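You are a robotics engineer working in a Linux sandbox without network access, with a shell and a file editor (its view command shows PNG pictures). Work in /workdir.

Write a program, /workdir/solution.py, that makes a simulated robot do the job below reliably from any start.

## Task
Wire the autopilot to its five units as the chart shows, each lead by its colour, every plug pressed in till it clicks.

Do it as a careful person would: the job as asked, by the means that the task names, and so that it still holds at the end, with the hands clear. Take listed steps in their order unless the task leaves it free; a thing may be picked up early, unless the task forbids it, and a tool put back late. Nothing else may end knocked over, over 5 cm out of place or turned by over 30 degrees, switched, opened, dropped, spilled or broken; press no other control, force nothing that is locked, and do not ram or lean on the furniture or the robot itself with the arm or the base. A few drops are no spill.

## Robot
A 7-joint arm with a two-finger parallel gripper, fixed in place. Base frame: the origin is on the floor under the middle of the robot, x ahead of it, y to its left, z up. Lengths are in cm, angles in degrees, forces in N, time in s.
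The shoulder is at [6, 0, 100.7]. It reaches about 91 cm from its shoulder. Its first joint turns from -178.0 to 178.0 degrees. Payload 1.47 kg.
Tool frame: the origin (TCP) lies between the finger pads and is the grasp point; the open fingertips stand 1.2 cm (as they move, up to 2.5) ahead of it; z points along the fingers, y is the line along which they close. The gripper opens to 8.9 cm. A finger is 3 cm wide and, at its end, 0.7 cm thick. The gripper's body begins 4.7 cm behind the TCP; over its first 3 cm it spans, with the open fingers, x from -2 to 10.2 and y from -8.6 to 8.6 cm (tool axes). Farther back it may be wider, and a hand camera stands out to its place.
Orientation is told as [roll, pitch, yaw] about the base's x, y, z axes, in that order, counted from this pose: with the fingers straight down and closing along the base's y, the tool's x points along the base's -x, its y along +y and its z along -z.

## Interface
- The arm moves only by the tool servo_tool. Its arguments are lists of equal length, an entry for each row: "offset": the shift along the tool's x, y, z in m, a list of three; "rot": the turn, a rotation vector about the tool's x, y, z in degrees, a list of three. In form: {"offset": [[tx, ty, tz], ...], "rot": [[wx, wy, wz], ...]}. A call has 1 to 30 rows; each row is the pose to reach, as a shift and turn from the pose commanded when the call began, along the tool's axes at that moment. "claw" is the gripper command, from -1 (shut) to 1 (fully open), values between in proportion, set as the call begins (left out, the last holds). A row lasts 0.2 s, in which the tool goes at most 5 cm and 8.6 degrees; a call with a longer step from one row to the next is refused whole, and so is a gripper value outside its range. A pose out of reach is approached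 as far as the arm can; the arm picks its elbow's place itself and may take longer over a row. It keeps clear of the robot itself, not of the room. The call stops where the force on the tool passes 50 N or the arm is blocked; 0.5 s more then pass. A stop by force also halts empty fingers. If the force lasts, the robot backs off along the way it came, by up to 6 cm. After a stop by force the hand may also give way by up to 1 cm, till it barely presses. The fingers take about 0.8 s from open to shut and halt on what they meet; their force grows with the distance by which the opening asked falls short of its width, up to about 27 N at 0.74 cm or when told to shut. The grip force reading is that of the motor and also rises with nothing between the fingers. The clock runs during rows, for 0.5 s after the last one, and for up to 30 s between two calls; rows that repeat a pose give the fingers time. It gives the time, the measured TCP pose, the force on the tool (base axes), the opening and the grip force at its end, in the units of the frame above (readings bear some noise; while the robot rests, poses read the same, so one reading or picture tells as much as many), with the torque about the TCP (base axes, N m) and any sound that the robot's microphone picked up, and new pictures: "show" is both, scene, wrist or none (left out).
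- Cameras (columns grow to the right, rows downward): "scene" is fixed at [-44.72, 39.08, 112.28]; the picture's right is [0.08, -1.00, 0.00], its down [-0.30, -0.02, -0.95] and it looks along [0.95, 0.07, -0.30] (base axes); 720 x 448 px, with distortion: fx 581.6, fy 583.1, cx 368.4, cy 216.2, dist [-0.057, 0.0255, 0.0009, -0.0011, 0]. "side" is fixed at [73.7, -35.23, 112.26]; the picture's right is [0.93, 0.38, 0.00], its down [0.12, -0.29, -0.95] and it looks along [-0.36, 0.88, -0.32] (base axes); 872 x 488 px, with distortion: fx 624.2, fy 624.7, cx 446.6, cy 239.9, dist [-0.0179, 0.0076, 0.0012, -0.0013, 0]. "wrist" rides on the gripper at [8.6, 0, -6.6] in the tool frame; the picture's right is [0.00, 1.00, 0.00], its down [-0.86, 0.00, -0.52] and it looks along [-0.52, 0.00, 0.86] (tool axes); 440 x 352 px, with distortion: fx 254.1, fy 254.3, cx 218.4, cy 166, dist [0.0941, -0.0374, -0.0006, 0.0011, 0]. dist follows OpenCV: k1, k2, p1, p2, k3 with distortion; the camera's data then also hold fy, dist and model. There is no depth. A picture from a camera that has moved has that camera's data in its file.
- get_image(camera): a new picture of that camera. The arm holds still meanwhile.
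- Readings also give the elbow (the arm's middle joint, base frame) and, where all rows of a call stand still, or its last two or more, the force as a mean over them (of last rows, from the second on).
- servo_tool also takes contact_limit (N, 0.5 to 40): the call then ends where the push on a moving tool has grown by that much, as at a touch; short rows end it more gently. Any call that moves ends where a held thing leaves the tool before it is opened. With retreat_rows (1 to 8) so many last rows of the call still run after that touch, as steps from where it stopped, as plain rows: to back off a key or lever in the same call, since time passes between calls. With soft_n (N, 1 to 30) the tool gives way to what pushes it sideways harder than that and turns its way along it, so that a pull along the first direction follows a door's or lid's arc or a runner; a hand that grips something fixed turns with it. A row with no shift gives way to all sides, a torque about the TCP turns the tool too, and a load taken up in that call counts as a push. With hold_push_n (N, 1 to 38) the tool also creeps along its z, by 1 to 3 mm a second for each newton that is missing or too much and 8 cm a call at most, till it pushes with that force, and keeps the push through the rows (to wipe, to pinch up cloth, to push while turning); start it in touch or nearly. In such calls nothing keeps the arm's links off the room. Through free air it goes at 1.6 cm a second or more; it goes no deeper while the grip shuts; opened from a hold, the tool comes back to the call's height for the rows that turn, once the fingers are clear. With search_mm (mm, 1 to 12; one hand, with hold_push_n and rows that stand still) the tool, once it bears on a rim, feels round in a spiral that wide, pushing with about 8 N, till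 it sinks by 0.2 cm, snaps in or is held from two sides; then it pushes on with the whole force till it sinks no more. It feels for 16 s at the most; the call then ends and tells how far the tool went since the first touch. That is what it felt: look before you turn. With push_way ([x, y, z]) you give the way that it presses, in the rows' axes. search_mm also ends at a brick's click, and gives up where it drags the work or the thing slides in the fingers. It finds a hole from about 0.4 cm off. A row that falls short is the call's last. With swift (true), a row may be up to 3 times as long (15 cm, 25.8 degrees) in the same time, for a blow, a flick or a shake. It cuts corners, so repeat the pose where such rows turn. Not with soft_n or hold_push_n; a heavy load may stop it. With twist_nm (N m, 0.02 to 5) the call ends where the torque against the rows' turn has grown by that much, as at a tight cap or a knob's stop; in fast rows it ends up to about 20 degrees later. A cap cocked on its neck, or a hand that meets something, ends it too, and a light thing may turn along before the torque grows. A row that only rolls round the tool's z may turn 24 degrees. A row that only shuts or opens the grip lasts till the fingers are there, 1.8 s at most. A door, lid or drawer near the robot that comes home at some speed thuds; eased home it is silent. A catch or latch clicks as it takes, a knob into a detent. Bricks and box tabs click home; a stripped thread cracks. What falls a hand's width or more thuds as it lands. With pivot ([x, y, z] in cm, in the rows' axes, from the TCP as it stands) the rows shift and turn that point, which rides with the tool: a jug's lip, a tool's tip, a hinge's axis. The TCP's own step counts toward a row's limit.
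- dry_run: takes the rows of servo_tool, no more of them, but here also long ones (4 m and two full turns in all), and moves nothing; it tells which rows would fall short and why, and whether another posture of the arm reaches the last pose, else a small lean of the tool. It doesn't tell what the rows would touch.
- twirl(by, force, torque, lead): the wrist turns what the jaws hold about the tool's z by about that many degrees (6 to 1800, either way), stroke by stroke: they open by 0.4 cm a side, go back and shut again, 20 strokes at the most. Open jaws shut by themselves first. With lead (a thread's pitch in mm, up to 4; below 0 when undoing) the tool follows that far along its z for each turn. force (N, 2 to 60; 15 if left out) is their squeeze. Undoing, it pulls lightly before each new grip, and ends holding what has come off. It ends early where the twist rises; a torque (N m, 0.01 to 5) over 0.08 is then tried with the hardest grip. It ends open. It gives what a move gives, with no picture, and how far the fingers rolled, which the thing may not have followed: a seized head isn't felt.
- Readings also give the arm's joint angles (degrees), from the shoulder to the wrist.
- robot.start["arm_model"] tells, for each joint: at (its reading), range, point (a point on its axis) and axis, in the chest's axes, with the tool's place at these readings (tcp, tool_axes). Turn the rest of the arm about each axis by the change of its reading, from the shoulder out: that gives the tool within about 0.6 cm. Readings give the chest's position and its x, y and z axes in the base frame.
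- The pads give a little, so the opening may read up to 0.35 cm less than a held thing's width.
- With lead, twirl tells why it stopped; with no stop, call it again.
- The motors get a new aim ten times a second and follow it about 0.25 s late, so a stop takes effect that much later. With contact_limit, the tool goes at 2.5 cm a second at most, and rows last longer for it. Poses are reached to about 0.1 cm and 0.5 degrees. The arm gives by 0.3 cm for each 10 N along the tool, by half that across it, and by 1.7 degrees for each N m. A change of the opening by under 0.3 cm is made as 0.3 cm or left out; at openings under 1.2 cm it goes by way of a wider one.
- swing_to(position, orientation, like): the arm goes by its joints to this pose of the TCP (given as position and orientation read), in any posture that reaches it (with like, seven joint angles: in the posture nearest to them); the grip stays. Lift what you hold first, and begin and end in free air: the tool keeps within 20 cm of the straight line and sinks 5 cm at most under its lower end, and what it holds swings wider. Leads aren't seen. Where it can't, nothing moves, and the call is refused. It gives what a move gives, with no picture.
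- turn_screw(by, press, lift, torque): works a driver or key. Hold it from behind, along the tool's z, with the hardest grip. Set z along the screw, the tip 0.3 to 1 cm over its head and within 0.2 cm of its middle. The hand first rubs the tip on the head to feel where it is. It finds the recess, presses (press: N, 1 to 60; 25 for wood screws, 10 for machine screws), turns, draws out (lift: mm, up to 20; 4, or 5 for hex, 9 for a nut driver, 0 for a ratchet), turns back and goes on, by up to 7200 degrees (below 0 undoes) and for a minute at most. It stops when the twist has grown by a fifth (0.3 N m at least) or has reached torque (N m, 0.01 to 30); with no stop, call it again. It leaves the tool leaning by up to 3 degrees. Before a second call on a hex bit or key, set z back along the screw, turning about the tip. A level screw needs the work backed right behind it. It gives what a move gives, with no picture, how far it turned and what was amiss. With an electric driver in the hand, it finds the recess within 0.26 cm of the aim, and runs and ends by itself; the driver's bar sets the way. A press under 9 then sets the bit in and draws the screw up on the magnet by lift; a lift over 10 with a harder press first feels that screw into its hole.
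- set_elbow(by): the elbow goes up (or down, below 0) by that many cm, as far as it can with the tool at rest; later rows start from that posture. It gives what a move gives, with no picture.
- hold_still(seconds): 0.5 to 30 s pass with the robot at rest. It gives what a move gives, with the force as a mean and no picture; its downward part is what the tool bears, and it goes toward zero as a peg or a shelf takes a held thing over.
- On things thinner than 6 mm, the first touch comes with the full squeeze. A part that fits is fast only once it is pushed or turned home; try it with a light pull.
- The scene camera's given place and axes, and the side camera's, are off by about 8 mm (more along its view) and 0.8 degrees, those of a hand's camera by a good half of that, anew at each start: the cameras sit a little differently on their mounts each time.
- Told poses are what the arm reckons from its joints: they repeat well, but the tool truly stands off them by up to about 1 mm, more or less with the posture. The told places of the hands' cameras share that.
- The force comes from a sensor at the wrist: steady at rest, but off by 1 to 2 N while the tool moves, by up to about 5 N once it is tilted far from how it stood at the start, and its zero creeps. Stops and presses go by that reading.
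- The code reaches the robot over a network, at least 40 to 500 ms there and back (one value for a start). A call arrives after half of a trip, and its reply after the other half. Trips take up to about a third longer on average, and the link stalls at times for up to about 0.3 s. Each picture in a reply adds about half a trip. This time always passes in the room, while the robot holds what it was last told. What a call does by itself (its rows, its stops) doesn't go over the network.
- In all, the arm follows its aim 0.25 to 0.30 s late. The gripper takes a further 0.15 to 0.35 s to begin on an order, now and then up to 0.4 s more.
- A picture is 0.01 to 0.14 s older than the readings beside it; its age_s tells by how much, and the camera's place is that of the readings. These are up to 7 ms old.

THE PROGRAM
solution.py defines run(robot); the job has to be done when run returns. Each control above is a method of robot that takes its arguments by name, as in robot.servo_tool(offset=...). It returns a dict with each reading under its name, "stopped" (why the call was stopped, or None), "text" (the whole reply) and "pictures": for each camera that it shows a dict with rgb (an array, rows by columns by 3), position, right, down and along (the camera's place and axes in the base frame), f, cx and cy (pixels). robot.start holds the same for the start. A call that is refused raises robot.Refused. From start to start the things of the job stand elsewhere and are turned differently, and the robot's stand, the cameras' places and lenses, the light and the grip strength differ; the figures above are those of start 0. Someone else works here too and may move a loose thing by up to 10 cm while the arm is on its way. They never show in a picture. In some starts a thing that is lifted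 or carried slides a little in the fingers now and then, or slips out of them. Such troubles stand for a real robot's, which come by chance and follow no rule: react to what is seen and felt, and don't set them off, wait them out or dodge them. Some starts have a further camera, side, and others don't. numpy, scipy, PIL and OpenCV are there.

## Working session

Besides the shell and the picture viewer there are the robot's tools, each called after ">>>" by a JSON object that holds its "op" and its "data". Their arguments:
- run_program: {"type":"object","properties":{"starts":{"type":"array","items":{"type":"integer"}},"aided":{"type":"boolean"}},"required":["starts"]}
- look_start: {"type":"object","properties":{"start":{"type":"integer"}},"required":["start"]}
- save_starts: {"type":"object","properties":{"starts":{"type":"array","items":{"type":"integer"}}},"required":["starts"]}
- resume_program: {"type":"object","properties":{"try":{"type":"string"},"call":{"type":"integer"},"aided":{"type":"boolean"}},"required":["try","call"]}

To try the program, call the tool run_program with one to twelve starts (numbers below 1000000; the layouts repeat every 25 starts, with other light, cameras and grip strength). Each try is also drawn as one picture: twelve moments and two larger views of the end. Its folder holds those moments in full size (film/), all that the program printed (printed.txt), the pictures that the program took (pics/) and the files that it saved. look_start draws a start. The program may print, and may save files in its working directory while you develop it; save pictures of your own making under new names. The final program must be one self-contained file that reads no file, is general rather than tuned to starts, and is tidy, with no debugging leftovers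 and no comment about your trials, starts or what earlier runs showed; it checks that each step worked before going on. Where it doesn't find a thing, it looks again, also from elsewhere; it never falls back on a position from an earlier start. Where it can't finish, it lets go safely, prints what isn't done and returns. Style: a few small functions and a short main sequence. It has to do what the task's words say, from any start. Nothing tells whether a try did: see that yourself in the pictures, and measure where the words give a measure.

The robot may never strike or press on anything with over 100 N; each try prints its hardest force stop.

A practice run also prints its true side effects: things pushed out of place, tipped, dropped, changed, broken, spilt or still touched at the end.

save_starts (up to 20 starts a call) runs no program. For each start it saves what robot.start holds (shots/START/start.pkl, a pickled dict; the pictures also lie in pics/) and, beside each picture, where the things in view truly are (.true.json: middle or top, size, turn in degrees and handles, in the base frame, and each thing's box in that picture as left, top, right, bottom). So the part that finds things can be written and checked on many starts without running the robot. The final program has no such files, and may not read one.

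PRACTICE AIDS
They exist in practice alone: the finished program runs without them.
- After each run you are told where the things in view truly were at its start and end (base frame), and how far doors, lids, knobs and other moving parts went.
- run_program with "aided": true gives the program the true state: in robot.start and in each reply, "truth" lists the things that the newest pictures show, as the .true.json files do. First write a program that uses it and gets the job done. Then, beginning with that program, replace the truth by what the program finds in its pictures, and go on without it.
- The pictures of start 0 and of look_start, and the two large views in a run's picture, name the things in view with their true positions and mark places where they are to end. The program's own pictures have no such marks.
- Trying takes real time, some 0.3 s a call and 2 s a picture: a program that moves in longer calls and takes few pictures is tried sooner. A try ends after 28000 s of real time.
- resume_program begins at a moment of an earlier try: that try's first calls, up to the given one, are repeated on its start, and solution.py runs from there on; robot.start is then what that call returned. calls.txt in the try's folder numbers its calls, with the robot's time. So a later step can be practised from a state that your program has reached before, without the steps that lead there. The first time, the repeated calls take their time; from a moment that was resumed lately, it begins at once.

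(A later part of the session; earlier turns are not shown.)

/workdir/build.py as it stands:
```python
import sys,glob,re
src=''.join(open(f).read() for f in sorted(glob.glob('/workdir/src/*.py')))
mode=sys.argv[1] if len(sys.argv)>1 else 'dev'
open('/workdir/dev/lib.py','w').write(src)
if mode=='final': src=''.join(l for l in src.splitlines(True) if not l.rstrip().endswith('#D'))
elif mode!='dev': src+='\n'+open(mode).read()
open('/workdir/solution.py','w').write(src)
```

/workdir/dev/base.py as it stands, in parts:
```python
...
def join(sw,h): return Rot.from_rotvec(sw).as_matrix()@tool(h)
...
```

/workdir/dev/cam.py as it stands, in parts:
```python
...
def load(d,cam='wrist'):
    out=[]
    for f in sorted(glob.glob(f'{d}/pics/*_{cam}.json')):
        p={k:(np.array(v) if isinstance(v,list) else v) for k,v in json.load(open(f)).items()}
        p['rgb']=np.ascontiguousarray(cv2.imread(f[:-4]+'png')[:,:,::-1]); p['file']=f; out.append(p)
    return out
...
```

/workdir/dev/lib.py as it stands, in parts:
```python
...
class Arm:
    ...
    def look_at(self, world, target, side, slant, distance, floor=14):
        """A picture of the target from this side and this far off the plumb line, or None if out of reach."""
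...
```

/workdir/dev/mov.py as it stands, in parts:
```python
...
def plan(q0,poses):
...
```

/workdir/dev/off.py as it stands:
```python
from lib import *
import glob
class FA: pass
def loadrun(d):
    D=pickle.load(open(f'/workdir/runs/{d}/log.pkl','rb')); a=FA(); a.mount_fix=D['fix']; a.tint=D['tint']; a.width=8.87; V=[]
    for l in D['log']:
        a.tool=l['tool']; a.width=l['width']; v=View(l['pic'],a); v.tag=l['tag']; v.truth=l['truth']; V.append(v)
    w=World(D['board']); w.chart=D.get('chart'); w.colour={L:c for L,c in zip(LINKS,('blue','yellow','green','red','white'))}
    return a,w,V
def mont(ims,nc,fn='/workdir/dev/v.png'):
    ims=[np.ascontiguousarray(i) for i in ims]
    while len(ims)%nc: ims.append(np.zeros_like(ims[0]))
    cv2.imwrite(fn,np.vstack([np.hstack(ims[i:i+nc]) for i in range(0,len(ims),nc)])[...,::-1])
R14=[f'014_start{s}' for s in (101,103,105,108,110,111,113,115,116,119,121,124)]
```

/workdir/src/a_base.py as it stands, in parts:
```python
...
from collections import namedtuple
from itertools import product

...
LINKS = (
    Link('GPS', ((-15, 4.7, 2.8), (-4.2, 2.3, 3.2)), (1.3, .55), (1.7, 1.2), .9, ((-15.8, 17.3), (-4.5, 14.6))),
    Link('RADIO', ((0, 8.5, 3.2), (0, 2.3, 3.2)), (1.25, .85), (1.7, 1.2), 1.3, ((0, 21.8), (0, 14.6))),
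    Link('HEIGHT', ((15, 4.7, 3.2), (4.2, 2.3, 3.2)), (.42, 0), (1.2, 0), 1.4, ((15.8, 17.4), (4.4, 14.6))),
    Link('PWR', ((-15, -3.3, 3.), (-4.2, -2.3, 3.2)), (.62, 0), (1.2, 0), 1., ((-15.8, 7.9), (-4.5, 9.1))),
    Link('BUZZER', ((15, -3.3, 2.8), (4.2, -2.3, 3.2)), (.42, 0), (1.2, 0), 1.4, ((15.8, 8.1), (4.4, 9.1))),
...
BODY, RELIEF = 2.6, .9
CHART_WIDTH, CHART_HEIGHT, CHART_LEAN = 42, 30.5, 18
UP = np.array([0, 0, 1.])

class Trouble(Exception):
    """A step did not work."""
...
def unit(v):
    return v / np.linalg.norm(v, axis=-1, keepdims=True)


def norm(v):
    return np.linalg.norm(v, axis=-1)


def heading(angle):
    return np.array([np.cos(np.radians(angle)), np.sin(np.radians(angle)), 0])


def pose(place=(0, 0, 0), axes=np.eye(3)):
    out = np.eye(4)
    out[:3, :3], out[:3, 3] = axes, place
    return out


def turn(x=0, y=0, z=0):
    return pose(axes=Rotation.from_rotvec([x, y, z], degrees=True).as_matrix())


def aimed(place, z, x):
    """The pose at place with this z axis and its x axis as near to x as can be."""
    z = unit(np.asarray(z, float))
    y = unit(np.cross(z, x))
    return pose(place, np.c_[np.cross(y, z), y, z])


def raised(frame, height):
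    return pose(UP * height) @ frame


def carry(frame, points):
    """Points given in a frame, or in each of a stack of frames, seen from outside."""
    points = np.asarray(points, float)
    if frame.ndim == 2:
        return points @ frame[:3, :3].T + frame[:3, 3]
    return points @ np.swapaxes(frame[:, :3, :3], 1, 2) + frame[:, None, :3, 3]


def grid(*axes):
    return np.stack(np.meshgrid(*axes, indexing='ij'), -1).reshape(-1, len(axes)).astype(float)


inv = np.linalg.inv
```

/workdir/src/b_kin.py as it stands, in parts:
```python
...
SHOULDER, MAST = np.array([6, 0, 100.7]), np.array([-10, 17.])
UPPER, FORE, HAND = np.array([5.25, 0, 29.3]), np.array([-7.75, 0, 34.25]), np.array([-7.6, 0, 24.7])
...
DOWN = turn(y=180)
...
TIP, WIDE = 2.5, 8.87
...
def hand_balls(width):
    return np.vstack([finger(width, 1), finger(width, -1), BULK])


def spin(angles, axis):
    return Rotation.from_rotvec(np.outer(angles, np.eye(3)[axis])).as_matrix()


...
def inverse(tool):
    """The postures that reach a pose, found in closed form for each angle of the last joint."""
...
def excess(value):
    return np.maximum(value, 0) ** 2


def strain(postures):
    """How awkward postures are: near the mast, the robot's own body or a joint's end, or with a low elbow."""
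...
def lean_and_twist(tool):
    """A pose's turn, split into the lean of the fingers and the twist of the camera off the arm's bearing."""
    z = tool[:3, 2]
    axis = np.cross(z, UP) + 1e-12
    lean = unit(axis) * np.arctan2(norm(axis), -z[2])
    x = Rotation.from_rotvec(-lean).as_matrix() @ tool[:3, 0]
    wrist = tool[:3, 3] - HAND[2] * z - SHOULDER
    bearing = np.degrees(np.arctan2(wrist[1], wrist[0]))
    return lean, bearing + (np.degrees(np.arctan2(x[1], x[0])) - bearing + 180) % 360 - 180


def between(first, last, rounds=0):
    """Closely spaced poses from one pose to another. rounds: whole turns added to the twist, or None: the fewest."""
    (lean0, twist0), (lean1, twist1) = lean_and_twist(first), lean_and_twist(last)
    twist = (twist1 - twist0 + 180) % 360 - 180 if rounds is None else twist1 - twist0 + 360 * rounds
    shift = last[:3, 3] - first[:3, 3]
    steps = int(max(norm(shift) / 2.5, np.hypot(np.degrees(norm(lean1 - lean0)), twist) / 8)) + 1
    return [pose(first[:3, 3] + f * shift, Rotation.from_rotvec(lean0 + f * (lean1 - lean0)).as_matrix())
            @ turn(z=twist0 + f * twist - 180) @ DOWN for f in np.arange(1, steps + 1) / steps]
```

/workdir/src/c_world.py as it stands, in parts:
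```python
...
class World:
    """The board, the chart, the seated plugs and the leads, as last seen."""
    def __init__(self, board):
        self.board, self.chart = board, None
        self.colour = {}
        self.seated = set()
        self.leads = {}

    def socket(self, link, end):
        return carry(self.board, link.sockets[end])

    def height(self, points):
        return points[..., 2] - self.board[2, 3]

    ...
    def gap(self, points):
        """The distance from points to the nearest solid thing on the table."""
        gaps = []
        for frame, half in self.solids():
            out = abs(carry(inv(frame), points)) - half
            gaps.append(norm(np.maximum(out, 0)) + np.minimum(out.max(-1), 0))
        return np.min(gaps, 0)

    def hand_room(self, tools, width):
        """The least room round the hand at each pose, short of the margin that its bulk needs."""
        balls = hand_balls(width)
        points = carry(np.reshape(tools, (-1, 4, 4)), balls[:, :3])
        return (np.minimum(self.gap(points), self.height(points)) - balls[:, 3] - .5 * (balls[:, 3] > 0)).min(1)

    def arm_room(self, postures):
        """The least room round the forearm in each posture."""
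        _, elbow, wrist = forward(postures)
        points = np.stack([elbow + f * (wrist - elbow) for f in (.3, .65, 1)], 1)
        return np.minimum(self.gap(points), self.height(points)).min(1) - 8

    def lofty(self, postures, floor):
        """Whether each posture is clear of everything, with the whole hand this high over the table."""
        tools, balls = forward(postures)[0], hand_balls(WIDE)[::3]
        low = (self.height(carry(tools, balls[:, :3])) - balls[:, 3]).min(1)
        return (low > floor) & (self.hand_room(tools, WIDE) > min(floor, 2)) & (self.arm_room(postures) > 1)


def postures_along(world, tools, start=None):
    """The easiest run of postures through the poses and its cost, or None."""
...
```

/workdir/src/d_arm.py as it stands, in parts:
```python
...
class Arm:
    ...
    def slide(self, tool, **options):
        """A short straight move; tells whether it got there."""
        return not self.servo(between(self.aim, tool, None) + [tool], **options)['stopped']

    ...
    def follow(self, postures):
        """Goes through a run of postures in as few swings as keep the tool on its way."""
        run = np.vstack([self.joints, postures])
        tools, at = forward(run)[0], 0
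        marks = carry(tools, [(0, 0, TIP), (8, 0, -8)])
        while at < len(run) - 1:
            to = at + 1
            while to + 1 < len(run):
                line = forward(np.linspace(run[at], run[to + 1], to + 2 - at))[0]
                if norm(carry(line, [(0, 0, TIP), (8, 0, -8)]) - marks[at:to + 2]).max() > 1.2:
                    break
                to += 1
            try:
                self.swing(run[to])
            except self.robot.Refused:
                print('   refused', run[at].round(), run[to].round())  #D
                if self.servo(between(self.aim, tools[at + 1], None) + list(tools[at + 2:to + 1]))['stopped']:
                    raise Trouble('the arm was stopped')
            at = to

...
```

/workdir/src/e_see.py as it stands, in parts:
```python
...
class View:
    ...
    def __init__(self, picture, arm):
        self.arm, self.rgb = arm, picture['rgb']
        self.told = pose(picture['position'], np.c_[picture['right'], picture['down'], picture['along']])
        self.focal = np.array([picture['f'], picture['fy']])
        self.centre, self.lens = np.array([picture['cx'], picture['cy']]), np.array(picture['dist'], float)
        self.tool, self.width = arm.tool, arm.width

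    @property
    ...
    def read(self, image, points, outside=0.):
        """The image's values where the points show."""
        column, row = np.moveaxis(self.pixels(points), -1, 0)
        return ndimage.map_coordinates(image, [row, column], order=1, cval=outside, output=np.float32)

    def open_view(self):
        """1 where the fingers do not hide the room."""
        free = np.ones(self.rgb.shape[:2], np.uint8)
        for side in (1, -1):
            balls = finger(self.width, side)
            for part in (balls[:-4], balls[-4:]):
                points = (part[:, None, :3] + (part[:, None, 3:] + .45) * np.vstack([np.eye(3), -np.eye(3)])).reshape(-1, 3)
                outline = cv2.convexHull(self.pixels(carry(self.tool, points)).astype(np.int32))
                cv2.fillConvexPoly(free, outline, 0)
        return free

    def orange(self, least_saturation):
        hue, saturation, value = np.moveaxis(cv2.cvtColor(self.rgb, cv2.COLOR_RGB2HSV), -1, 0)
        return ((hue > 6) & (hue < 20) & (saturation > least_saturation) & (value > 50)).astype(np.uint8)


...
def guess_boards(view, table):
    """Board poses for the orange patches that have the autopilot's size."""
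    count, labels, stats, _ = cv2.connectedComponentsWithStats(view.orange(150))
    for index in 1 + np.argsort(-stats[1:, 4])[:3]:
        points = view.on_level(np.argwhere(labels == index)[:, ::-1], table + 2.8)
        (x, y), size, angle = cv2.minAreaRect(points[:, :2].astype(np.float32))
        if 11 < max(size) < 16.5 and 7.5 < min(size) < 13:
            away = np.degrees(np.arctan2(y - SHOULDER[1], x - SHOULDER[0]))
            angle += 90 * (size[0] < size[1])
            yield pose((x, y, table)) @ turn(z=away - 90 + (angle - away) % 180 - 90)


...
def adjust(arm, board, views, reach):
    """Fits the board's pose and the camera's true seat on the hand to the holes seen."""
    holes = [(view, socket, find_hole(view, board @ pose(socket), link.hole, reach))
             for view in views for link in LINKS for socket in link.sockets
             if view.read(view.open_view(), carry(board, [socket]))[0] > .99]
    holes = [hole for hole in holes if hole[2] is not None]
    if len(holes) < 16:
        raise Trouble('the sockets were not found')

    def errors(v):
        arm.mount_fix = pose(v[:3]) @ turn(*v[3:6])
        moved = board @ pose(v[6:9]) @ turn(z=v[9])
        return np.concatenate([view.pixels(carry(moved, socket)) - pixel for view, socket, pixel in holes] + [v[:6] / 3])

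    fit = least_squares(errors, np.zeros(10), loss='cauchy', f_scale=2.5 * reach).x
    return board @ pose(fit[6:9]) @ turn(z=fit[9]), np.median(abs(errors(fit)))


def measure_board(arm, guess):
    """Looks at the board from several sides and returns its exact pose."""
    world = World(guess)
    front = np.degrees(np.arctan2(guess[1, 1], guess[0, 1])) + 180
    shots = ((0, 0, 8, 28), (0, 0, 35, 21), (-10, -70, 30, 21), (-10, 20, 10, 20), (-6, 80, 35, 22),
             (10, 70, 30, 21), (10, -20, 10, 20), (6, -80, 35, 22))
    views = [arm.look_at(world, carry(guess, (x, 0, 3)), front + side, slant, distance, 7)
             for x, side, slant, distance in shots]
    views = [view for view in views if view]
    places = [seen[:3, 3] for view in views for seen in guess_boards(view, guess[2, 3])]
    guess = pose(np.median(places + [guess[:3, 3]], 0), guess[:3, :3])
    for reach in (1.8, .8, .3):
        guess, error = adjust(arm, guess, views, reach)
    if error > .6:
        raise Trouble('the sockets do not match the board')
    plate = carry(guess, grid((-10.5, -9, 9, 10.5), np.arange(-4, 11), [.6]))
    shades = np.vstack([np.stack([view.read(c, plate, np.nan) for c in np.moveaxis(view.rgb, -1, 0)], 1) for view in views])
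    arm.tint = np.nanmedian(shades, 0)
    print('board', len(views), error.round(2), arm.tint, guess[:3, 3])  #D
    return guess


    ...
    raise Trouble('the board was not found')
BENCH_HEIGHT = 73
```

View /workdir/dev/v.png

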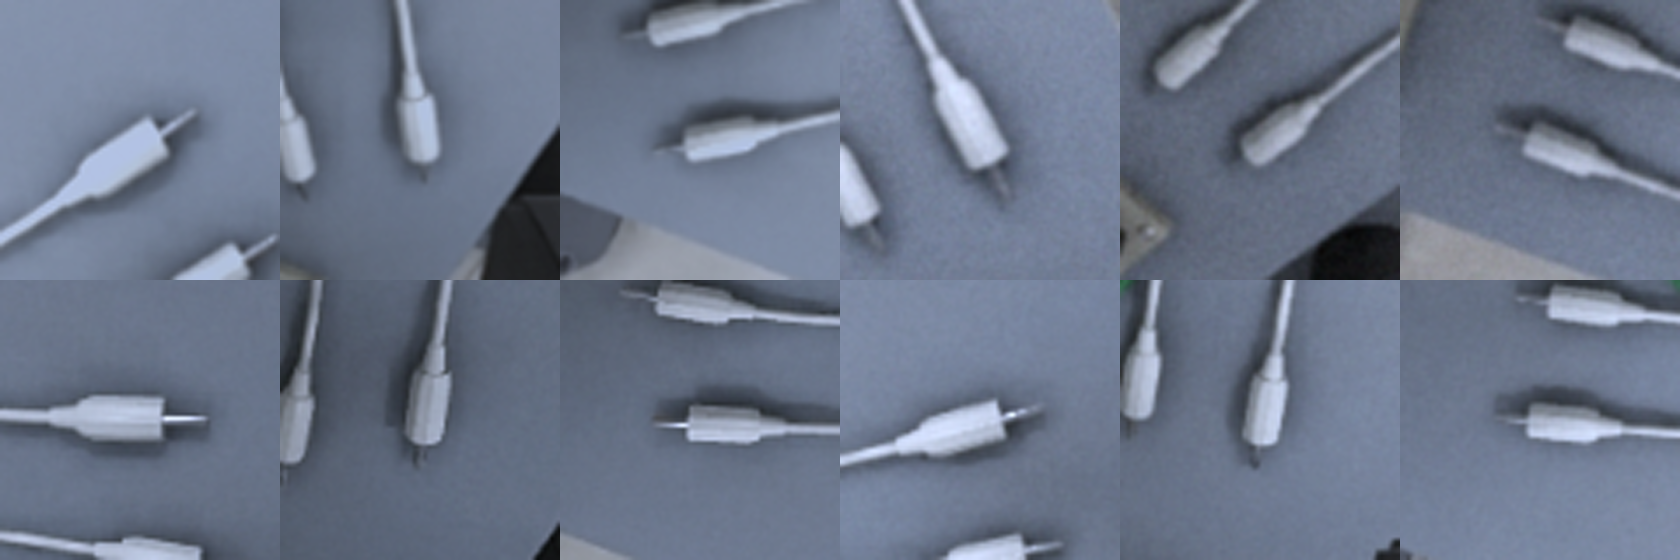

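```bash
cd /workdir && python3 - <<'E'
s=open('src/a_base.py').read()
s=s.replace("UP = np.array([0, 0, 1.])","""BENCH_HEIGHT = 73
# Shares of red, green and blue, with the plate's beige taken as grey.
CHROMA = {'red': (.57, .21, .22), 'yellow': (.455, .395, .15), 'green': (.21, .475, .315),
          'blue': (.17, .275, .555), 'white': (.31, .325, .365), 'paper orange': (.43, .335, .235)}
COLOURS = ('red', 'yellow', 'green', 'blue', 'white')
UP = np.array([0, 0, 1.])""")
open('src/a_base.py','w').write(s)
s=open('src/e_see.py').read()
s=s.replace("BENCH_HEIGHT = 73\n","")
s=s.replace("        self.tool, self.width = arm.tool, arm.width\n","        self.tool, self.width, self.masks = arm.tool, arm.width, {}\n")
s=s.replace('''    def orange(self, least_saturation):
        hue, saturation, value = np.moveaxis(cv2.cvtColor(self.rgb, cv2.COLOR_RGB2HSV), -1, 0)
        return ((hue > 6) & (hue < 20) & (saturation > least_saturation) & (value > 50)).astype(np.uint8)
''','''    def mask(self, colour):
        """How much of this colour each pixel holds, from 0 to 1."""
        if colour not in self.masks:
            light = cv2.GaussianBlur(self.rgb / self.arm.tint, (0, 0), .5)
            total, grey = light.sum(2, keepdims=True), np.array(CHROMA['white'])
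            tinge = (light - total * grey) / (total + .12)
            if colour == 'white':
                level = (light / grey).min(2) / 3
                around = cv2.medianBlur(np.uint8(np.clip(120 * level, 0, 255)), 61) / 120
                share = np.clip((level / np.maximum(around, .55) - 1.03) / .3, 0, 1)
                share *= np.clip((.04 - norm(cv2.blur(tinge, (3, 3)))) / .015, 0, 1)
            else:
                full = CHROMA[colour] - grey
                amount = tinge @ full / (full @ full)
                stray = norm(tinge - amount[..., None] * full) / norm(full)
                share = np.clip((amount - .2) / .5, 0, 1) * np.clip((.13 + .17 * amount - stray) / .08, 0, 1)
            self.masks[colour] = share.astype(np.float32)
        return self.masks[colour]
''')
s=s.replace('''    count, labels, stats, _ = cv2.connectedComponentsWithStats(view.orange(150))
''','''    orange = cv2.inRange(cv2.cvtColor(view.rgb, cv2.COLOR_RGB2HSV), (7, 150, 50), (19, 255, 255))
    _, labels, stats, _ = cv2.connectedComponentsWithStats(orange)
''')
s+='''

def fit_chart(world, view):
    """The chart's pose, how well its drawing matches, and how much of each colour each of its lines holds."""
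    def on_face(points):
        return np.c_[np.array(points)[:, 0], np.zeros(len(points)), np.array(points)[:, 1]]

    rim = np.array([p for p in grid(*[np.linspace(-1, 1, 7)] * 2) if abs(p).max() == 1])
    inside, outside = (on_face(rim * (np.array([6.8, 5.8]) + margin) + (0, 12)) for margin in (-.5, .5))
    lines = [on_face(np.linspace(*link.line, 8)) for link in LINKS]
    orange = view.mask('paper orange')
    inked = np.max([view.mask(colour) for colour in COLOURS[:4]], 0) * (1 - orange)
    best = np.array([0, 22, 0.])
    for step, count in ((1.3, 15), (.5, 4), (.2, 4)):
        tries = best + grid(*[np.arange(-count, count + 1)] * 3) * step * (1, .7, 1.5)
        faces = np.tile(np.eye(4), (len(tries), 1, 1))
        faces[:, :3, :3], faces[:, :2, 3] = spin(np.radians(tries[:, 2]), 2), tries[:, :2]
        faces = world.board @ faces @ turn(x=-CHART_LEAN)
        score = sum(sign * view.read(cv2.GaussianBlur(image, (0, 0), 3 * step), carry(faces, points)).mean(1)
                    for sign, image, points in ((1, orange, inside), (-1, orange, outside), (1, inked, np.vstack(lines))))
        best, face = tries[score.argmax()], faces[score.argmax()]
    shares = [[view.read(view.mask(colour), carry(face, line)).mean() for colour in COLOURS] for line in lines]
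    return face, score.max(), np.array(shares)


def read_chart(arm, world):
    """Finds where the chart stands and which colour it gives to each unit."""
    for x, side, distance in ((2, 0, 40), (-8, 25, 44), (12, -25, 44), (2, 0, 48)):
        view = arm.look_at(world, carry(world.board, (x, 22, 12)), world.front + side, 55, distance)
        if view:
            face, score, shares = fit_chart(world, view)
            links, colours = linear_sum_assignment(-shares)
            if score > .8 and np.sort(shares[links, colours])[1] > .4:
                world.chart, world.colour = face, {link: COLOURS[c] for link, c in zip(LINKS, colours)}
                return
    raise Trouble('the chart could not be read')
'''
s=s.replace('''    front = np.degrees(np.arctan2(guess[1, 1], guess[0, 1])) + 180
''','').replace("front + side, slant, distance, 7)","world.front + side, slant, distance, 7)")
open('src/e_see.py','w').write(s)
s=open('src/c_world.py').read()
s=s.replace("        self.colour = {}\n","        self.front = np.degrees(np.arctan2(-board[1, 1], -board[0, 1]))\n        self.colour = {}\n")
open('src/c_world.py','w').write(s)
E
cat > src/f_leads.py <<'E'


# ---------------------------------------------------------------- the leads

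def plug_parts(link):
    """The corners of a plug's body, and of its strain relief with the start of the cord."""
    def ring(radius, z):
        return [(*(radius * heading(a))[:2], z) for a in range(0, 360, 30)]

    wide, thick = link.body
    if thick:
        body = grid((-thick / 2, thick / 2), (-wide / 2, wide / 2), (0, -BODY))
    else:
        body = np.array(ring(wide / 2, 0) + ring(wide / 2, .5 - BODY) + ring(.42, -BODY))
    return body, np.array(ring(.32, -BODY) + ring(.2, -BODY - RELIEF) + ring(.17, -BODY - RELIEF - .4))


class Outline:
    """Compares a plug's outline at any pose with the colour that the pictures show round one place."""

    def __init__(self, views, colour, link, middle):
        self.parts, self.windows = plug_parts(link), []
        for view in views:
            size = view.focal[0] / carry(inv(view.camera), middle)[2]
            steps = np.arange(-int(3 * size), int(3 * size) + 1, 1 + int(size / 14))
            pixels = grid(steps, steps)
            pixels = (pixels[norm(pixels) < 3 * size] + view.pixels(middle)).astype(int)
            pixels = pixels[((pixels >= 0) & (pixels < view.rgb.shape[1::-1])).all(1)]
            pixels = pixels[view.free[pixels[:, 1], pixels[:, 0]] > 0]
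            if len(pixels) > .35 * len(steps) ** 2:
                self.windows.append((view, np.float32(pixels), view.mask(colour)[pixels[:, 1], pixels[:, 0]], size))

    def distances(self, plug):
        """For each picture, how far each pixel lies outside the plug's outline, in cm."""
        for view, pixels, _, size in self.windows:
            nearest = []
            for part in self.parts:
                corners = cv2.convexHull(np.float32(view.pixels(carry(plug, part))))[:, 0]
                normals = unit((np.roll(corners, -1, 0) - corners)[:, ::-1] * np.float32((1, -1)))
                nearest.append((normals @ pixels.T - (normals * corners).sum(1)[:, None]).max(0))
            yield np.minimum(*nearest) / size

    def errors(self, plug, blur=.07):
        return np.concatenate([np.clip(.5 - outside / (3 * blur), 0, 1) - window[2]
                               for outside, window in zip(self.distances(plug), self.windows)])

    def match(self, plug):
        """Near 1 where the colour fills the outline and keeps inside it."""
        return np.mean([window[2][outside < -.08].sum() / max((outside < -.08).sum(), 1)
                        - window[2][abs(outside - .25) < .13].sum() / max((abs(outside - .25) < .13).sum(), 1)
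                        for outside, window in zip(self.distances(plug), self.windows)])

    def fit(self, plug, stiffness, blurs=(.2, .07)):
        """The best pose near this one. stiffness: how firmly each of its shifts and turns is held."""
        def moved(v):
            return plug @ pose(v[:3] - UP * BODY / 2) @ turn(*v[3:] * 30) @ pose(UP * BODY / 2)

        v = np.zeros(6)
        for blur in blurs:
            v = least_squares(lambda u: np.r_[self.errors(moved(u - 1), blur), (u - 1) * stiffness], v + 1,
                              diff_step=.01, max_nfev=10, xtol=2e-3, ftol=1e-4).x - 1
        return moved(v)


def carve(world, views, colour, centre):
    """The points round the centre that show this colour in every picture, and how strongly."""
    def agreed(points, spread):
        seen = np.array([view.read(np.where(view.free, cv2.dilate(view.mask(colour), np.ones((spread,) * 2)), np.nan),
                                   points, np.nan) for view in views])
        return np.where(np.isfinite(seen).sum(0) >= 3, np.nan_to_num(seen, nan=1).min(0), 0)

    cells = carry(pose((*centre[:2], world.board[2, 3])), grid(*[np.arange(-REGION, REGION)] * 2, np.arange(19)) + .5)
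    cells = cells[agreed(cells, 15) > .4]
    points = (cells[:, None] + grid(*[(-.375, -.125, .125, .375)] * 3)).reshape(-1, 3)
    points = points[agreed(points, 3) > .4]
    points = points[world.gap(points) > np.where(world.height(points) > 7, .8, .2)]
    return points, agreed(points, 1)
REGION = 22


def lying(world, plug):
    """The same plug laid level on the table."""
    along = unit(plug[:3, 2] * (1, 1, 0))
    middle = carry(plug, -UP * BODY / 2)
    return aimed(middle + along * BODY / 2 + UP * (.6 - world.height(middle)), along, UP)


def find_plugs(world, views, link, points, strength):
    """The poses of the lead's loose plugs, fitted to the thick places of its cloud."""
    if len(points) < 50:
        return []
    tree, plugs = cKDTree(points), []
    bulk = np.array([strength[near].sum() for near in tree.query_ball_point(points, .8)])
    bulk[world.height(points) > 7] = 0
    for seated in world.seated:
        bulk[norm(points - world.socket(*seated) - 1.3 * UP) < 1.7] = 0
    for _ in range(6):
        if bulk.max() < 55 or len(plugs) == 2 - sum(held is link for held, _ in world.seated):
            break
        near = tree.query_ball_point(points[bulk.argmax()], 1.3)
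        middle = np.average(points[near], 0, bulk[near] ** 2)
        peak = bulk.max()  #D
        bulk[norm(points - middle) < 1.7] = 0
        outline = Outline(views, world.colour[link], link, middle)
        if len(outline.windows) < 3:
            continue
        starts = [pose(middle) @ turn(z=yaw) @ turn(y=dip) @ aimed((1.1, 0, 0), (1, 0, 0), UP)
                  for yaw in range(0, 360, 20) for dip in (0, 35)]
        starts.sort(key=lambda plug: norm(outline.errors(plug, .2)))
        flipped = next(plug for plug in starts if plug[:3, 2] @ starts[0][:3, 2] < -.3)
        rolls = [turn()] + [turn(z=70)] * bool(link.body[1])
        plug = min((outline.fit(start @ roll, .3) for start in (starts[0], flipped) for roll in rolls),
                   key=lambda plug: norm(outline.errors(plug)))
        FITS.append((link, peak, outline.match(plug), plug))  #D
        if outline.match(plug) > .62 and all(norm(plug[:3, 3] - other[:3, 3]) > 1 for other in plugs):
            plugs.append(plug)
            bulk[norm(points - carry(plug, -UP * 1.6)) < 2] = 0
    return plugs
FITS = []  #D
E
python3 - <<'E'
s=open('/workdir/src/e_see.py').read()
s=s.replace("    def open_view(self):","    @cached_property\n    def free(self):").replace("view.open_view()","view.free")
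s=s.replace("""        free = np.ones(self.rgb.shape[:2], np.uint8)""","""        free = np.ones(self.rgb.shape[:2], np.uint8)""")
s=s.replace("if view.read(view.free, carry(board, [socket]))[0] > .99]","if view.read(view.free, carry(board, [socket]))[0] > .99]")
open('/workdir/src/e_see.py','w').write(s)
s=open('/workdir/src/a_base.py').read()
s=s.replace("from itertools import product","from functools import cached_property\nfrom itertools import product")
open('/workdir/src/a_base.py','w').write(s)
E
python3 build.py; cd dev; cat > t2.py <<'E'
from off import *
import sys
E={}
for r in R14:
    a,w,V=loadrun(r); t0=time.time()
    face,sc,sh=fit_chart(w,[v for v in V if v.tag=='chart'][0]); w.chart=face
    T=[t for v in V for t in v.truth if t['name']=='wiring chart'][0]
    foot=np.array(T['centre'])-7*heading(T['yaw']+90)
    print(r[9:],'chart',sc.round(2),carry(inv(face),foot*[1,1,0]+UP*73)[:2],round(np.degrees(np.arctan2(face[1,0],face[0,0]))-T['yaw'],1),sh[range(5),[3,1,2,0,4]],round(time.time()-t0,1),end=' | ')
    for tag,x,links in (('L',-28,(0,1,3)),('R',28,(2,4))):
        vs=[v for v in V if v.tag==tag]
        for i in links:
            L=LINKS[i]; c=w.colour[L]; t0=time.time(); FITS.clear()
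            P,st=carve(w,vs,c,carry(w.board,(x,4,0))); pl=find_plugs(w,vs,L,P,st)
            T=list({tuple(t['centre']):t for v in V for t in v.truth if t['name']==c+' plug'}.values())
            print(c[0],len(pl),[f'{f[1]:.0f}/{f[2]:.2f}' for f in FITS if f[2]<.75],end=' ')
            for p in pl:
                m=carry(p,-UP*(BODY-L.pin)/2); t=min(T,key=lambda t:norm(m-t['centre'])); d=heading(t['yaw']+90); e=m-t['centre']
                f=[f for f in FITS if f[3] is p][0]
                E.setdefault(c,[]).append([e@d,e@np.cross(UP,d),e[2],np.degrees(np.arctan2(p[:3,2]@np.cross(UP,d),p[:3,2]@d)),np.degrees(np.arcsin(p[2,2])),np.degrees(np.arcsin(p[2,1]))*(L.body[1]>0),f[1],f[2],time.time()-t0,len(P)])
    print()
for c,e in E.items():
    e=np.array(e); print(c,len(e),'mean',e.mean(0),'\n   sd',e.std(0),'\n  min',e.min(0),'\n  max',e.max(0))
E
python3 t2.py
```

```text
101 chart 1.66 [0.1  0.05] -0.3 [1.   1.   0.97 1.   0.16] 1.2 | b 2 [] y 2 [] r 2 [] g 2 [] w 2 [] 
103 chart 1.61 [0.12 0.09] -0.5 [0.99 1.   0.97 1.   0.22] 0.7 | b 2 [] y 2 [] r 2 [] g 2 [] w 2 ['113/0.36'] 
105 chart 1.64 [ 0.09 -0.02] -0.7 [1.   1.   0.98 1.   0.2 ] 0.7 | b 2 [] y 2 [] r 2 [] g 2 [] w 2 [] 
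108 chart 1.63 [-0.05  0.03] -0.0 [1.   1.   0.96 1.   0.27] 0.6 | b 2 [] y 2 [] r 2 [] g 2 [] w 2 ['117/0.33'] 
110 chart 1.6 [ 0.1  -0.01] -0.1 [1.   1.   0.75 0.99 0.26] 0.6 | b 2 [] y 2 [] r 2 [] g 2 [] w 2 [] 
111 chart 1.5 [-0.11  0.32] -0.5 [0.5  1.   1.   1.   0.32] 0.6 | b 2 [] y 2 [] r 2 [] g 2 [] w 2 [] 
113 chart 1.64 [-0.06  0.05] -0.2 [1.   1.   1.   1.   0.33] 0.6 | b 2 [] y 2 [] r 2 [] g 2 [] w 2 [] 
115 chart 1.65 [-0.01  0.23] -0.3 [1.   1.   0.95 1.   0.32] 0.6 | b 2 [] y 2 [] r 2 [] g 2 [] w 2 [] 
116 chart 1.51 [ 0.06 -0.09] -0.6 [0.98 1.   0.85 0.99 0.16] 0.6 | b 2 [] y 2 [] r 2 [] g 2 [] w 2 [] 
119 chart 1.61 [0.01 0.04] -0.6 [1.   1.   0.93 1.   0.3 ] 0.6 | b 2 [] y 2 [] r 2 [] g 2 [] w 2 [] 
121 chart 1.63 [-0.03 -0.08] 0.2 [1.   1.   0.99 1.   0.35] 0.6 | b 2 [] y 2 [] r 2 [] g 2 [] w 2 [] 
124 chart 1.66 [0.02 0.09] -0.2 [1.   1.   1.   1.   0.29] 0.6 | b 2 [] y 2 [] r 2 [] g 2 [] w 2 [] 
blue 24 mean [  -0.14    0.01    0.02    0.11   -0.83   -0.25  141.62    0.9     1.08 2923.5 ] 
   sd [ 0.05  0.07  0.08  0.56  2.46  2.63  7.52  0.01  0.22 94.55] 
  min [  -0.26   -0.11   -0.12   -1.2    -4.62   -5.52  119.55    0.87    0.91 2706.  ] 
  max [  -0.04    0.15    0.16    1.17    4.64    7.76  146.8     0.92    1.77 3080.  ]
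yellow 24 mean [  -0.12    0.01    0.01    0.22    1.03   -3.03  144.64    0.92    0.91 2769.25] 
   sd [  0.08   0.09   0.07   1.14   2.66   8.91   4.71   0.02   0.05 303.53] 
  min [  -0.29   -0.17   -0.13   -2.22   -2.59  -13.23  125.4     0.87    0.81 2236.  ] 
  max [   0.08    0.13    0.18    2.49    7.37   20.38  146.99    0.95    0.99 3414.  ]
red 24 mean [  -0.14    0.     -0.05   -0.33   -0.12    0.    110.39    0.95    0.54 1591.75] 
   sd [  0.05   0.05   0.07   0.16   1.     0.     2.16   0.01   0.03 114.66] 
  min [  -0.23   -0.1    -0.19   -0.62   -1.32   -0.    106.94    0.94    0.49 1431.  ] 
  max [  -0.05    0.1     0.09   -0.01    2.58   -0.    115.6     0.96    0.58 1822.  ]
green 24 mean [  -0.19    0.      0.01    0.43    1.34    0.    118.22    0.95    0.54 1916.25] 
   sd [  0.07   0.09   0.09   0.42   1.35   0.     2.55   0.01   0.04 157.01] 
  min [  -0.36   -0.13   -0.22   -0.22   -0.83   -0.    111.43    0.93    0.47 1479.  ] 
  max [  -0.06    0.24    0.17    1.41    4.93   -0.    121.6     0.97    0.63 2101.  ]
white 24 mean [  -0.13    0.07    0.2     0.66    2.32    0.    103.82    0.91    0.71 4253.67] 
   sd [   0.05    0.07    0.08    0.42    1.03    0.      5.15    0.02    0.1  1324.15] 
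  min [  -0.24   -0.06    0.05   -0.3     0.3    -0.     92.66    0.86    0.62 2386.  ] 
  max [  -0.01    0.21    0.37    1.5     4.48   -0.    112.26    0.94    0.94 6049.  ]
```

```bash
cd /workdir && python3 - <<'E'
s=open('src/b_kin.py').read()
i=s.index('def between(')
s=s[:i]+'''def between(first, last, long_way=False):
    """Closely spaced poses from one pose to another, twisting the short or the long way round."""
    (lean0, twist0), (lean1, twist1) = lean_and_twist(first), lean_and_twist(last)
    twist = (twist1 - twist0 + 180) % 360 - 180
    twist -= 360 * np.sign(twist) * long_way
    shift = last[:3, 3] - first[:3, 3]
    steps = int(max(norm(shift) / 2.5, np.hypot(np.degrees(norm(lean1 - lean0)), twist) / 7.5)) + 1
    return [pose(first[:3, 3] + f * shift, Rotation.from_rotvec(lean0 + f * (lean1 - lean0)).as_matrix())
            @ turn(z=twist0 + f * twist - 180) @ DOWN for f in np.arange(1, steps + 1) / steps]


def through(stops, long_way=False):
    """Closely spaced poses through several stops; the largest twist may go the long way round."""
    legs = list(zip(stops, stops[1:]))
    main = np.argmax([abs((lean_and_twist(a)[1] - lean_and_twist(b)[1] + 180) % 360 - 180) for a, b in legs])
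    return [tool for index, leg in enumerate(legs) for tool in between(*leg, long_way and index == main)]
'''
s=s.replace('''    wrist = tool[:3, 3] - HAND[2] * z - SHOULDER
    bearing = np.degrees(np.arctan2(wrist[1], wrist[0]))
    return lean, bearing + (np.degrees(np.arctan2(x[1], x[0])) - bearing + 180) % 360 - 180
''','''    return lean, np.degrees(np.arctan2(x[1], x[0]))
''').replace("and the twist of the camera off the arm's bearing","and the heading of the camera's side")
open('src/b_kin.py','w').write(s)
s=open('src/d_arm.py').read()
s=s.replace("between(self.aim, tool, None)","between(self.aim, tool)").replace("between(self.aim, tools[at + 1], None)","between(self.aim, tools[at + 1])")
open('src/d_arm.py','w').write(s)
s=open('src/f_leads.py').read()
s=s.replace("REGION = 22\n","")
s=s.replace('''def lying(world, plug):
    """The same plug laid level on the table."""
    along = unit(plug[:3, 2] * (1, 1, 0))
    middle = carry(plug, -UP * BODY / 2)
    return aimed(middle + along * BODY / 2 + UP * (.6 - world.height(middle)), along, UP)
''','''def settled(world, outline, plug):
    """The plug laid exactly level on the table, if the pictures show it so."""
    along, middle = unit(plug[:3, 2] * (1, 1, 0)), carry(plug, -UP * BODY / 2)
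    if abs(plug[2, 2]) > .16 or abs(world.height(middle) - .7) > .35:
        return plug
    level = outline.fit(aimed(middle + along * BODY / 2 + UP * (.6 - world.height(middle)), along, UP), LEVEL, [.07])
    return level if outline.match(level) > outline.match(plug) - .08 else plug
''')
s=s.replace("            plugs.append(plug)\n","            plugs.append(settled(world, outline, plug))\n")
s+='''

def survey(arm, world, centre, links=()):
    """Looks at a place from four sides and renews what is known of the leads there."""
    views, first = [], arm.random.uniform(-25, 25) + world.front
    centre = np.array([*centre[:2], world.board[2, 3] + 2])
    for side in (0, 90, 180, 270, 45, 315, 135, 225):
        for slant in (30, 16) if len(views) < 4 else ():
            view = arm.look_at(world, centre, first + side, slant, 32)
            if view:
                views.append(view)
                break
    for link in LINKS:
        points, strength = carve(world, views, world.colour[link], centre)
        old = world.leads.get(link, np.zeros((0, 3)))
        seen = np.sum([view.read(view.free, old) > .9 for view in views], 0) >= 3
        world.leads[link] = np.vstack([old[~(seen & (abs(old - centre)[:, :2].max(1) < REGION))], points])
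        if link in links:
            world.loose[link] = find_plugs(world, views, link, points, strength)
    return views
'''
open('src/f_leads.py','w').write(s)
s=open('src/a_base.py').read()
s=s.replace("BENCH_HEIGHT = 73\n","""BENCH_HEIGHT = 73
REGION = 22
# How firmly a fit holds a plug's three shifts and three turns: one that lies level, one between the fingers.
LEVEL, GRIPPED = np.array([2000, .3, .3, .3, 2000, 2000]), np.array([60, 5, 1, 300, 60, 2000])
""")
open('src/a_base.py','w').write(s)
s=open('src/c_world.py').read()
s=s.replace("        self.leads = {}\n","        self.leads, self.loose = {}, {}\n")
s=s.replace('''    def lofty(self''','''    def ease(self, tool):
        """The strain of the best posture for a pose."""
        options = inverse(tool)
        return (strain(options) + excess(1 - self.arm_room(options))).min() if len(options) else np.inf

    def cords(self, but=None):
        return np.vstack([np.zeros((0, 3))] + [points for link, points in self.leads.items() if link is not but])

    def lofty(self''')
open('src/c_world.py','w').write(s)
E
cat > src/g_plan.py <<'E'


# ---------------------------------------------------------------- choosing grips and ways

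# held: the plug's pose in the tool's frame, its y along the closing line; across: its size between the pads;
# bend: the side, along that y, to which its cord curves; true: whether it is fit for plugging in.
Grip = namedtuple('Grip', 'cost tool held opening across bend true')


def fouling(cords, tool, width):
    """About how many cm of cord lie where the fingers go, and how many in the bulk of the hand."""
    local = carry(inv(tool), cords)
    local = local[norm(local - (0, 0, -5)) < 14]
    balls = hand_balls(width)
    balls = balls[balls[:, 3] > 0]
    fingers = (abs(local - (0, 0, .3)) < (1.6, width / 2 + .9, 2.3)).all(1)
    return np.array([fingers.sum(), (norm(local[:, None] - balls[:, :3]) < balls[:, 3]).any(1).sum()]) / 45


def plug_in_hand(slope, camera_side, depth):
    """A plug's pose in the tool's frame. slope: the fingers' angle off its normal, toward its pin;
    depth: how far the pads' lowest corner reaches past its axis. The pads end just behind its face."""
    cos, sin = np.cos(np.radians(slope)), np.sin(np.radians(slope))
    tool = aimed((0, 0, 0), (-cos, 0, sin), camera_side * np.array([sin, 0, cos]))
    corners = carry(tool, [(-1.5, 0, TIP), (1.5, 0, TIP)])
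    tool[:3, 3] = -depth - corners[:, 0].min(), 0, -FACE_CLEAR - corners[:, 2].max()
    return inv(tool)
FACE_CLEAR = .12


def contact(slope, depth):
    """How much of the plug's length the pads bear on."""
    corner, tan = FACE_CLEAR + 3 * np.cos(np.radians(slope)), np.tan(np.radians(abs(slope) + .1))
    return min(corner + depth * tan, 2.3) - max(corner - depth / tan, FACE_CLEAR)


def grip_frames(link, plug):
    """The ways to set the closing line across a plug: the plug's frame turned so, and its size between the pads."""
    wide, thick = link.body
    if thick:
        frames = [(plug @ turn(z=roll), thick if roll % 180 else wide) for roll in range(0, 360, 90)]
    else:
        frames = [(aimed(plug[:3, 3], plug[:3, 2], UP + (1e-6, 0, 0)) @ turn(z=roll), wide) for roll in range(0, 360, 20)]
    if plug[2, 2] < -.75:
        return frames
    frame, across = max(frames, key=lambda f: f[0][2, 0])
    return [(aimed(plug[:3, 3], plug[:3, 2], UP), across)]


def grips(world, link, plug, loosely=False):
    """The grips on a plug that the hand has room for. loosely: also those that are only fit to move it."""
    own = carry(inv(plug), world.leads[link])
    cords = np.vstack([world.cords(link), world.leads[link][(norm(own[:, :2]) > 1.4) | (abs(own[:, 2] + 3) > 4.5)]])
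    shapes = product((-40, -20, 0, 20, 40), (1, -1), (0, -18, 18, -33, 33)) if loosely else \
        [(slope, 1, 0) for slope in (45, 50, 55, 60)] + [(slope, -1, 0) for slope in (14, 20, 27, 35, 43)]
    depths = np.arange(1.3, .42, -.04)
    for (slope, camera_side, skew), (frame, across) in product(list(shapes), grip_frames(link, plug)):
        skewed = frame @ pose(-UP * BODY / 2) @ turn(x=skew) @ pose(UP * BODY / 2)
        bend = np.clip(carry(inv(frame), world.leads[link])[:, 1].mean(), -1, 1)
        for spare in (1.6, .9):
            opening = across + spare + abs(skew) / 25
            tools = np.array([skewed @ inv(plug_in_hand(slope, camera_side, depth)) for depth in depths])
            fits = np.flatnonzero(world.hand_room(tools, opening) > .04)
            if not len(fits) or world.hand_room(tools[fits[0]] @ pose((0, 0, -APPROACH)), opening)[0] < 0:
                continue
            tool, depth = tools[fits[0]], depths[fits[0]]
            cost = (world.ease(tool) + fouling(cords, tool, opening) @ (6, .5) + 1.6 - spare + abs(skew) / 10
                    + 6 * excess(1.3 - contact(slope, depth)) + 1.5 * (camera_side < 0) + excess(5 * (.55 - depth)))
            if cost < 40:
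                yield Grip(cost, tool, plug_in_hand(slope, camera_side, depth), opening, across, bend, not loosely)
APPROACH = 4


def seats(world, link, end, grip):
    """The tool's poses with the held plug home in its socket, each with its cost, the best first."""
    if link.body[1]:
        leans = (0, 180) if grip.across == link.body[0] else (90, 270)
    else:
        leans = range(-120, 121, 15)
    cords, found = world.cords(link), []
    for lean in leans:
        tool = aimed(world.socket(link, end), -UP, heading(world.front + lean)) @ inv(grip.held)
        way = np.array([tool, tool @ pose((0, 0, -APPROACH)), raised(tool, 6)])
        if world.hand_room(way, grip.across + RELEASE).min() > 0:
            cost = world.ease(tool) + fouling(cords, tool, grip.across + RELEASE) @ (2, .6) + excess(abs(lean) / 90)
            found.append((cost, tool))
    return sorted((seat for seat in found if seat[0] < 30), key=lambda seat: seat[0])
RELEASE = 1.3


def resting_places(world, link, plugs, costs):
    """Of some poses on the table, those where a plug can be gripped well, each with its cost, the best first."""
    plugs = np.array(plugs)
    around = carry(plugs, grid([0], (-2, 0, 2), (1.5, -1, -3.5)))
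    local = carry(inv(world.board), around)
    cords = world.cords(link)
    cords = cKDTree(np.vstack([cords[world.height(cords) < 6], SHOULDER]))
    costs = (np.array(costs) + excess(3.2 - cords.query(around)[0].min(1)) + excess(3 - world.gap(around + .7 * UP).min(1))
             + 9 * excess(-5 - local[..., 1].min(1)) + excess(abs(local[..., 0]).max(1) - 37)
             + 50 * (world.gap(around - .4 * UP).min(1) < .2))
    found = []
    for index in np.argsort(costs)[:70]:
        tool = plugs[index] @ inv(plug_in_hand(55, 1, .5))
        if costs[index] < 30 and world.hand_room(tool, 3.3)[0] > 0:
            found.append((costs[index] + world.ease(tool), plugs[index]))
    return sorted((place for place in found if place[0] < 40), key=lambda place: place[0])


def places_round(world, link, end):
    """Where the loose plug may lie, pointing away, while the other is in this socket."""
    socket = world.socket(link, end)
    socket[2] = world.board[2, 3] + .6
    ways = [(heading(angle), far) for angle in range(0, 360, 10) for far in (15, 18, 21, 24)]
    return resting_places(world, link, [aimed(socket + far * way, way, UP) for way, far in ways],
                          [((far - 19) / 3.5) ** 2 for _, far in ways])


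def places_near(world, link, plug):
    """Where a plug that is hard to reach may be laid instead."""
    yaw = np.degrees(np.arctan2(plug[1, 2], plug[0, 2]))
    middle = np.array([*plug[:2, 3], world.board[2, 3] + .6])
    moves = grid(*[np.arange(-21, 22, 3)] * 2, (-60, -30, 0, 30, 60))
    plugs = [aimed(middle + (x, y, 0), heading(yaw + twist), UP) for x, y, twist in moves]
    far = [excess(norm((p[:3, 3] - 17 * p[:3, 2] - SHOULDER)[:2]) - 56) for p in plugs]
    return resting_places(world, link, plugs, norm(moves * (.15, .15, .03)) + .3 * np.array(far))


def way_to_socket(world, link, end, grip, seat, landing):
    """The stops of the tool from the grip to over the socket. A lead that is all loose is hung over the landing,
    its other plug is set down there, and it is drawn out to the socket; else the plug goes round the seated one."""
    plug = seat @ grip.held

    def upright(place, height):
        return pose((*place[:2], world.board[2, 3] + height), plug[:3, :3]) @ inv(grip.held)

    if landing is not None:
        over = landing[:3, 3] - 3 * grip.bend * plug[:3, 1] + 1.5 * plug[:3, 0]
        stops = [raised(grip.tool, 12), upright(over, 24), upright(over, 19)]
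    else:
        start = (grip.tool @ grip.held)[:3, 3]
        stops = [raised(grip.tool, 6), upright((start + plug[:3, 3]) / 2 + 7 * plug[:3, 0], 13)]
    return stops + [raised(seat, 7), raised(seat, HOVER + link.pin)]
HOVER = .9


def best_run(world, grip, stops, start=None):
    """The postures that take the gripped plug through the stops, and their cost; None if there is no clear way."""
    runs = []
    for long_way in (False, True):
        tools = through(stops, long_way)
        if world.hand_room(np.array(tools), grip.across).min() > -.02:
            run = postures_along(world, tools, start)
            if run:
                runs.append((run[0], run[1] + 3 * long_way))
        if runs and runs[0][1] < 12:
            break
    return min(runs, key=lambda run: run[1], default=None)


def approach(grip):
    """The stops from high over a plug down to its grip."""
    ready = grip.tool @ pose((0, 0, -APPROACH))
    return [raised(ready @ pose((0, 0, -4)), 8), ready, grip.tool]


# stops: the way on from the grip; first: the posture in which the way down to the plug begins.
Plan = namedtuple('Plan', 'cost grip stops first')


def best_plan(world, options):
    """The best of the most promising (cost, grip, stops) for which the arm has a way."""
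    plans, tried = [], 0
    for cost, grip, stops in sorted(options, key=lambda option: option[0])[:25]:
        run = best_run(world, grip, approach(grip) + stops)
        if run:
            plans.append(Plan(cost + run[1] / 3, grip, stops, run[0][0]))
        if len(plans) == 4:
            break
    return min(plans, key=lambda plan: plan.cost, default=None)


def plan_plugging(world, link, end):
    options = []
    landings = [(0, None)] if (link, 1 - end) in world.seated else places_round(world, link, end)[:3]
    candidates = [grip for plug in world.loose[link] for grip in grips(world, link, plug)]
    for grip in sorted(candidates, key=lambda grip: grip.cost)[:24]:
        for (seat_cost, seat), (landing_cost, landing) in product(seats(world, link, end, grip)[:3], landings):
            crossed = 0 if landing is None else 1 - grip.bend * (seat @ grip.held)[:3, 1] @ landing[:3, 2]
            options.append((grip.cost + seat_cost + landing_cost + 1.2 * crossed, grip,
                            way_to_socket(world, link, end, grip, seat, landing)))
    return best_plan(world, options)


def way_to_rest(world, grip, start, place):
    """The stops that lay the held plug down at a place."""
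    tools = np.array([raised(place @ inv(grip.held), lift) for lift in np.arange(.05, 3, .1)])
    tool = tools[np.argmax(world.hand_room(tools, grip.opening) > .08)]
    lift = 3 if norm(tool[:3, 3] - start[:3, 3]) < 22 and world.height(start[:3, 3]) < 4 else 8
    return [raised(start, lift), raised(tool, lift), tool]


def plan_moving(world, link, end):
    options = []
    for plug in world.loose[link]:
        places = places_round(world, link, 1 - end) if (link, 1 - end) in world.seated else places_near(world, link, plug)
        candidates = sorted(grips(world, link, plug, loosely=True), key=lambda grip: grip.cost)
        options += [(grip.cost + cost, grip, way_to_rest(world, grip, grip.tool, place))
                    for grip in candidates[:5] for cost, place in places[:4]]
    return best_plan(world, options)
E
python3 build.py; cd dev; cat > t3.py <<'E'
from off import *
import json,sys
# planner on the 25 layouts, from truth
def lead_cloud(a,b):
    P=[]
    for p in (a,b): P+= [carry(p,(0,y,-z)) for z in np.arange(0,2.6,.1) for y in (-.5,0,.5)]+[carry(p,(0,0,-z)) for z in np.arange(2.6,12,.022)]
    c=(carry(a,(0,0,-12))+carry(b,(0,0,-12)))/2; u=carry(a,(0,0,-12))-c
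    P+=[c+u*np.cos(t)-a[:3,2]*2.2*np.sin(t) for t in np.linspace(0,np.pi,300)]
    return np.array(P)
def world_of(s):
    T={}
    for f in glob.glob(f'../shots/{s}/pics/*.true.json'):
        for t in json.load(open(f))['things']: T[(t['name'],tuple(t['centre']))]=t
    w=World(pose((*BO[s],73))@turn(z=-45)); w.colour=dict(zip(LINKS,('blue','yellow','green','red','white')))
    ch=[t for t in T.values() if t['name']=='wiring chart'][0]
    w.chart=pose((np.array(ch['centre'])-7*heading(ch['yaw']+90))*[1,1,0]+UP*73)@turn(z=ch['yaw'])@turn(x=-18)
    for L,c in w.colour.items():
        w.loose[L]=[aimed(np.array(t['centre'])+heading(t['yaw']+90)*(BODY-L.pin)/2,heading(t['yaw']+90),UP) for t in T.values() if t['name']==c+' plug']
        w.leads[L]=lead_cloud(w.loose[L][0],w.loose[L][-1])
    return w
BO={0:(42,44.75),7:(45.45,27.17)}
for r in R14: BO[int(r[9:])%25]=pickle.load(open(f'../runs/{r}/log.pkl','rb'))['board'][:2,3]
def desc(w,p):
    if not p: return 'none'
    g=p.grip; return f"c{p.cost:.0f} g{g.cost:.0f} a{np.degrees(np.arcsin(g.held[2,2])):.0f}{'B' if g.held[0,2]>0 else 'A'} b{g.bend:.0f}"
if __name__=='__main__':
  for s in BO:
    try: w=world_of(s)
    except IndexError: continue
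    out=[]; t0=time.time()
    for i in (1,0,2,3,4):
        L=LINKS[i]; p=plan_plugging(w,L,0); d=desc(w,p)
        pl=places_round(w,L,0); d+=' L'+(str(carry(inv(w.board),pl[0][1][:3,3])[:2].round().astype(int))+f'{pl[0][0]:.0f}' if pl else '-')
        if not p or p.cost>20:
            m=plan_moving(w,L,0); d+=' MOVE '+desc(w,m)
        out.append(w.colour[L][0]+': '+d); w.seated|={(L,0),(L,1)}; w.leads[L]=np.zeros((0,3))
    print(s,round(time.time()-t0),' | '.join(out),flush=True)
E
python3 t3.py
```

```text
1 10 y: none L[19 17]1 MOVE c11 g2 a-0A b-1 | b: c16 g5 a27A b1 L[-33   6]0 | g: c5 g2 a14A b-1 L[33  6]0 | r: c10 g2 a14A b1 L[-33  -2]0 | w: c5 g2 a14A b-1 L[32  1]0
3 10 y: c19 g3 a50B b-1 L[-23  15]5 | b: c15 g3 a45B b1 L[-33   3]0 | g: c5 g2 a14A b-1 L[34 14]1 | r: c14 g2 a55B b1 L[-33  -2]0 | w: c5 g2 a14A b-1 L[33 -2]0
8 10 y: none L- MOVE c7 g2 a-0A b-1 | b: c16 g5 a35A b-1 L[-32   9]0 | g: c5 g2 a14A b-1 L[33  6]0 | r: c9 g2 a14A b1 L[-33  -2]0 | w: c5 g2 a14A b-1 L[33 -2]0
10 11 y: none L[-19  17]1 MOVE c6 g2 a-0A b-1 | b: c9 g2 a60B b1 L[-33   3]0 | g: c7 g1 a60B b-1 L[35 10]1 | r: c9 g1 a60B b1 L[-33  -2]0 | w: c5 g2 a14A b-1 L[33 -2]0
11 12 y: c13 g1 a60B b-1 L[-23  15]5 | b: c18 g6 a35A b-1 L[-32   9]0 | g: none L[33  6]0 MOVE c8 g4 a20B b1 | r: c11 g2 a60B b1 L[-33  -2]0 | w: c6 g1 a60B b-1 L[33 -2]0
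13 13 y: c17 g2 a60B b1 L[-23  15]5 | b: c9 g0 a60B b1 L[-32   9]0 | g: c5 g2 a14A b-1 L[33  3]0 | r: c14 g2 a60B b1 L[-33  -2]0 | w: c5 g2 a14A b-1 L[33 -2]1
15 11 y: none L- MOVE none | b: c13 g3 a45B b-1 L[-32   9]0 | g: none L[33  3]0 MOVE c5 g1 a-20B b1 | r: c9 g2 a14A b1 L[-33  -2]0 | w: c5 g2 a14A b-1 L[33 -2]0
24 14 y: c30 g5 a35A b-1 L[23 15]5 MOVE c2 g0 a-0B b-1 | b: c11 g1 a60B b1 L[-33   6]0 | g: c5 g2 a14A b-1 L[33  6]0 | r: c10 g1 a60B b1 L[-33  -2]0 | w: c5 g2 a14A b-1 L[33 -2]1
```

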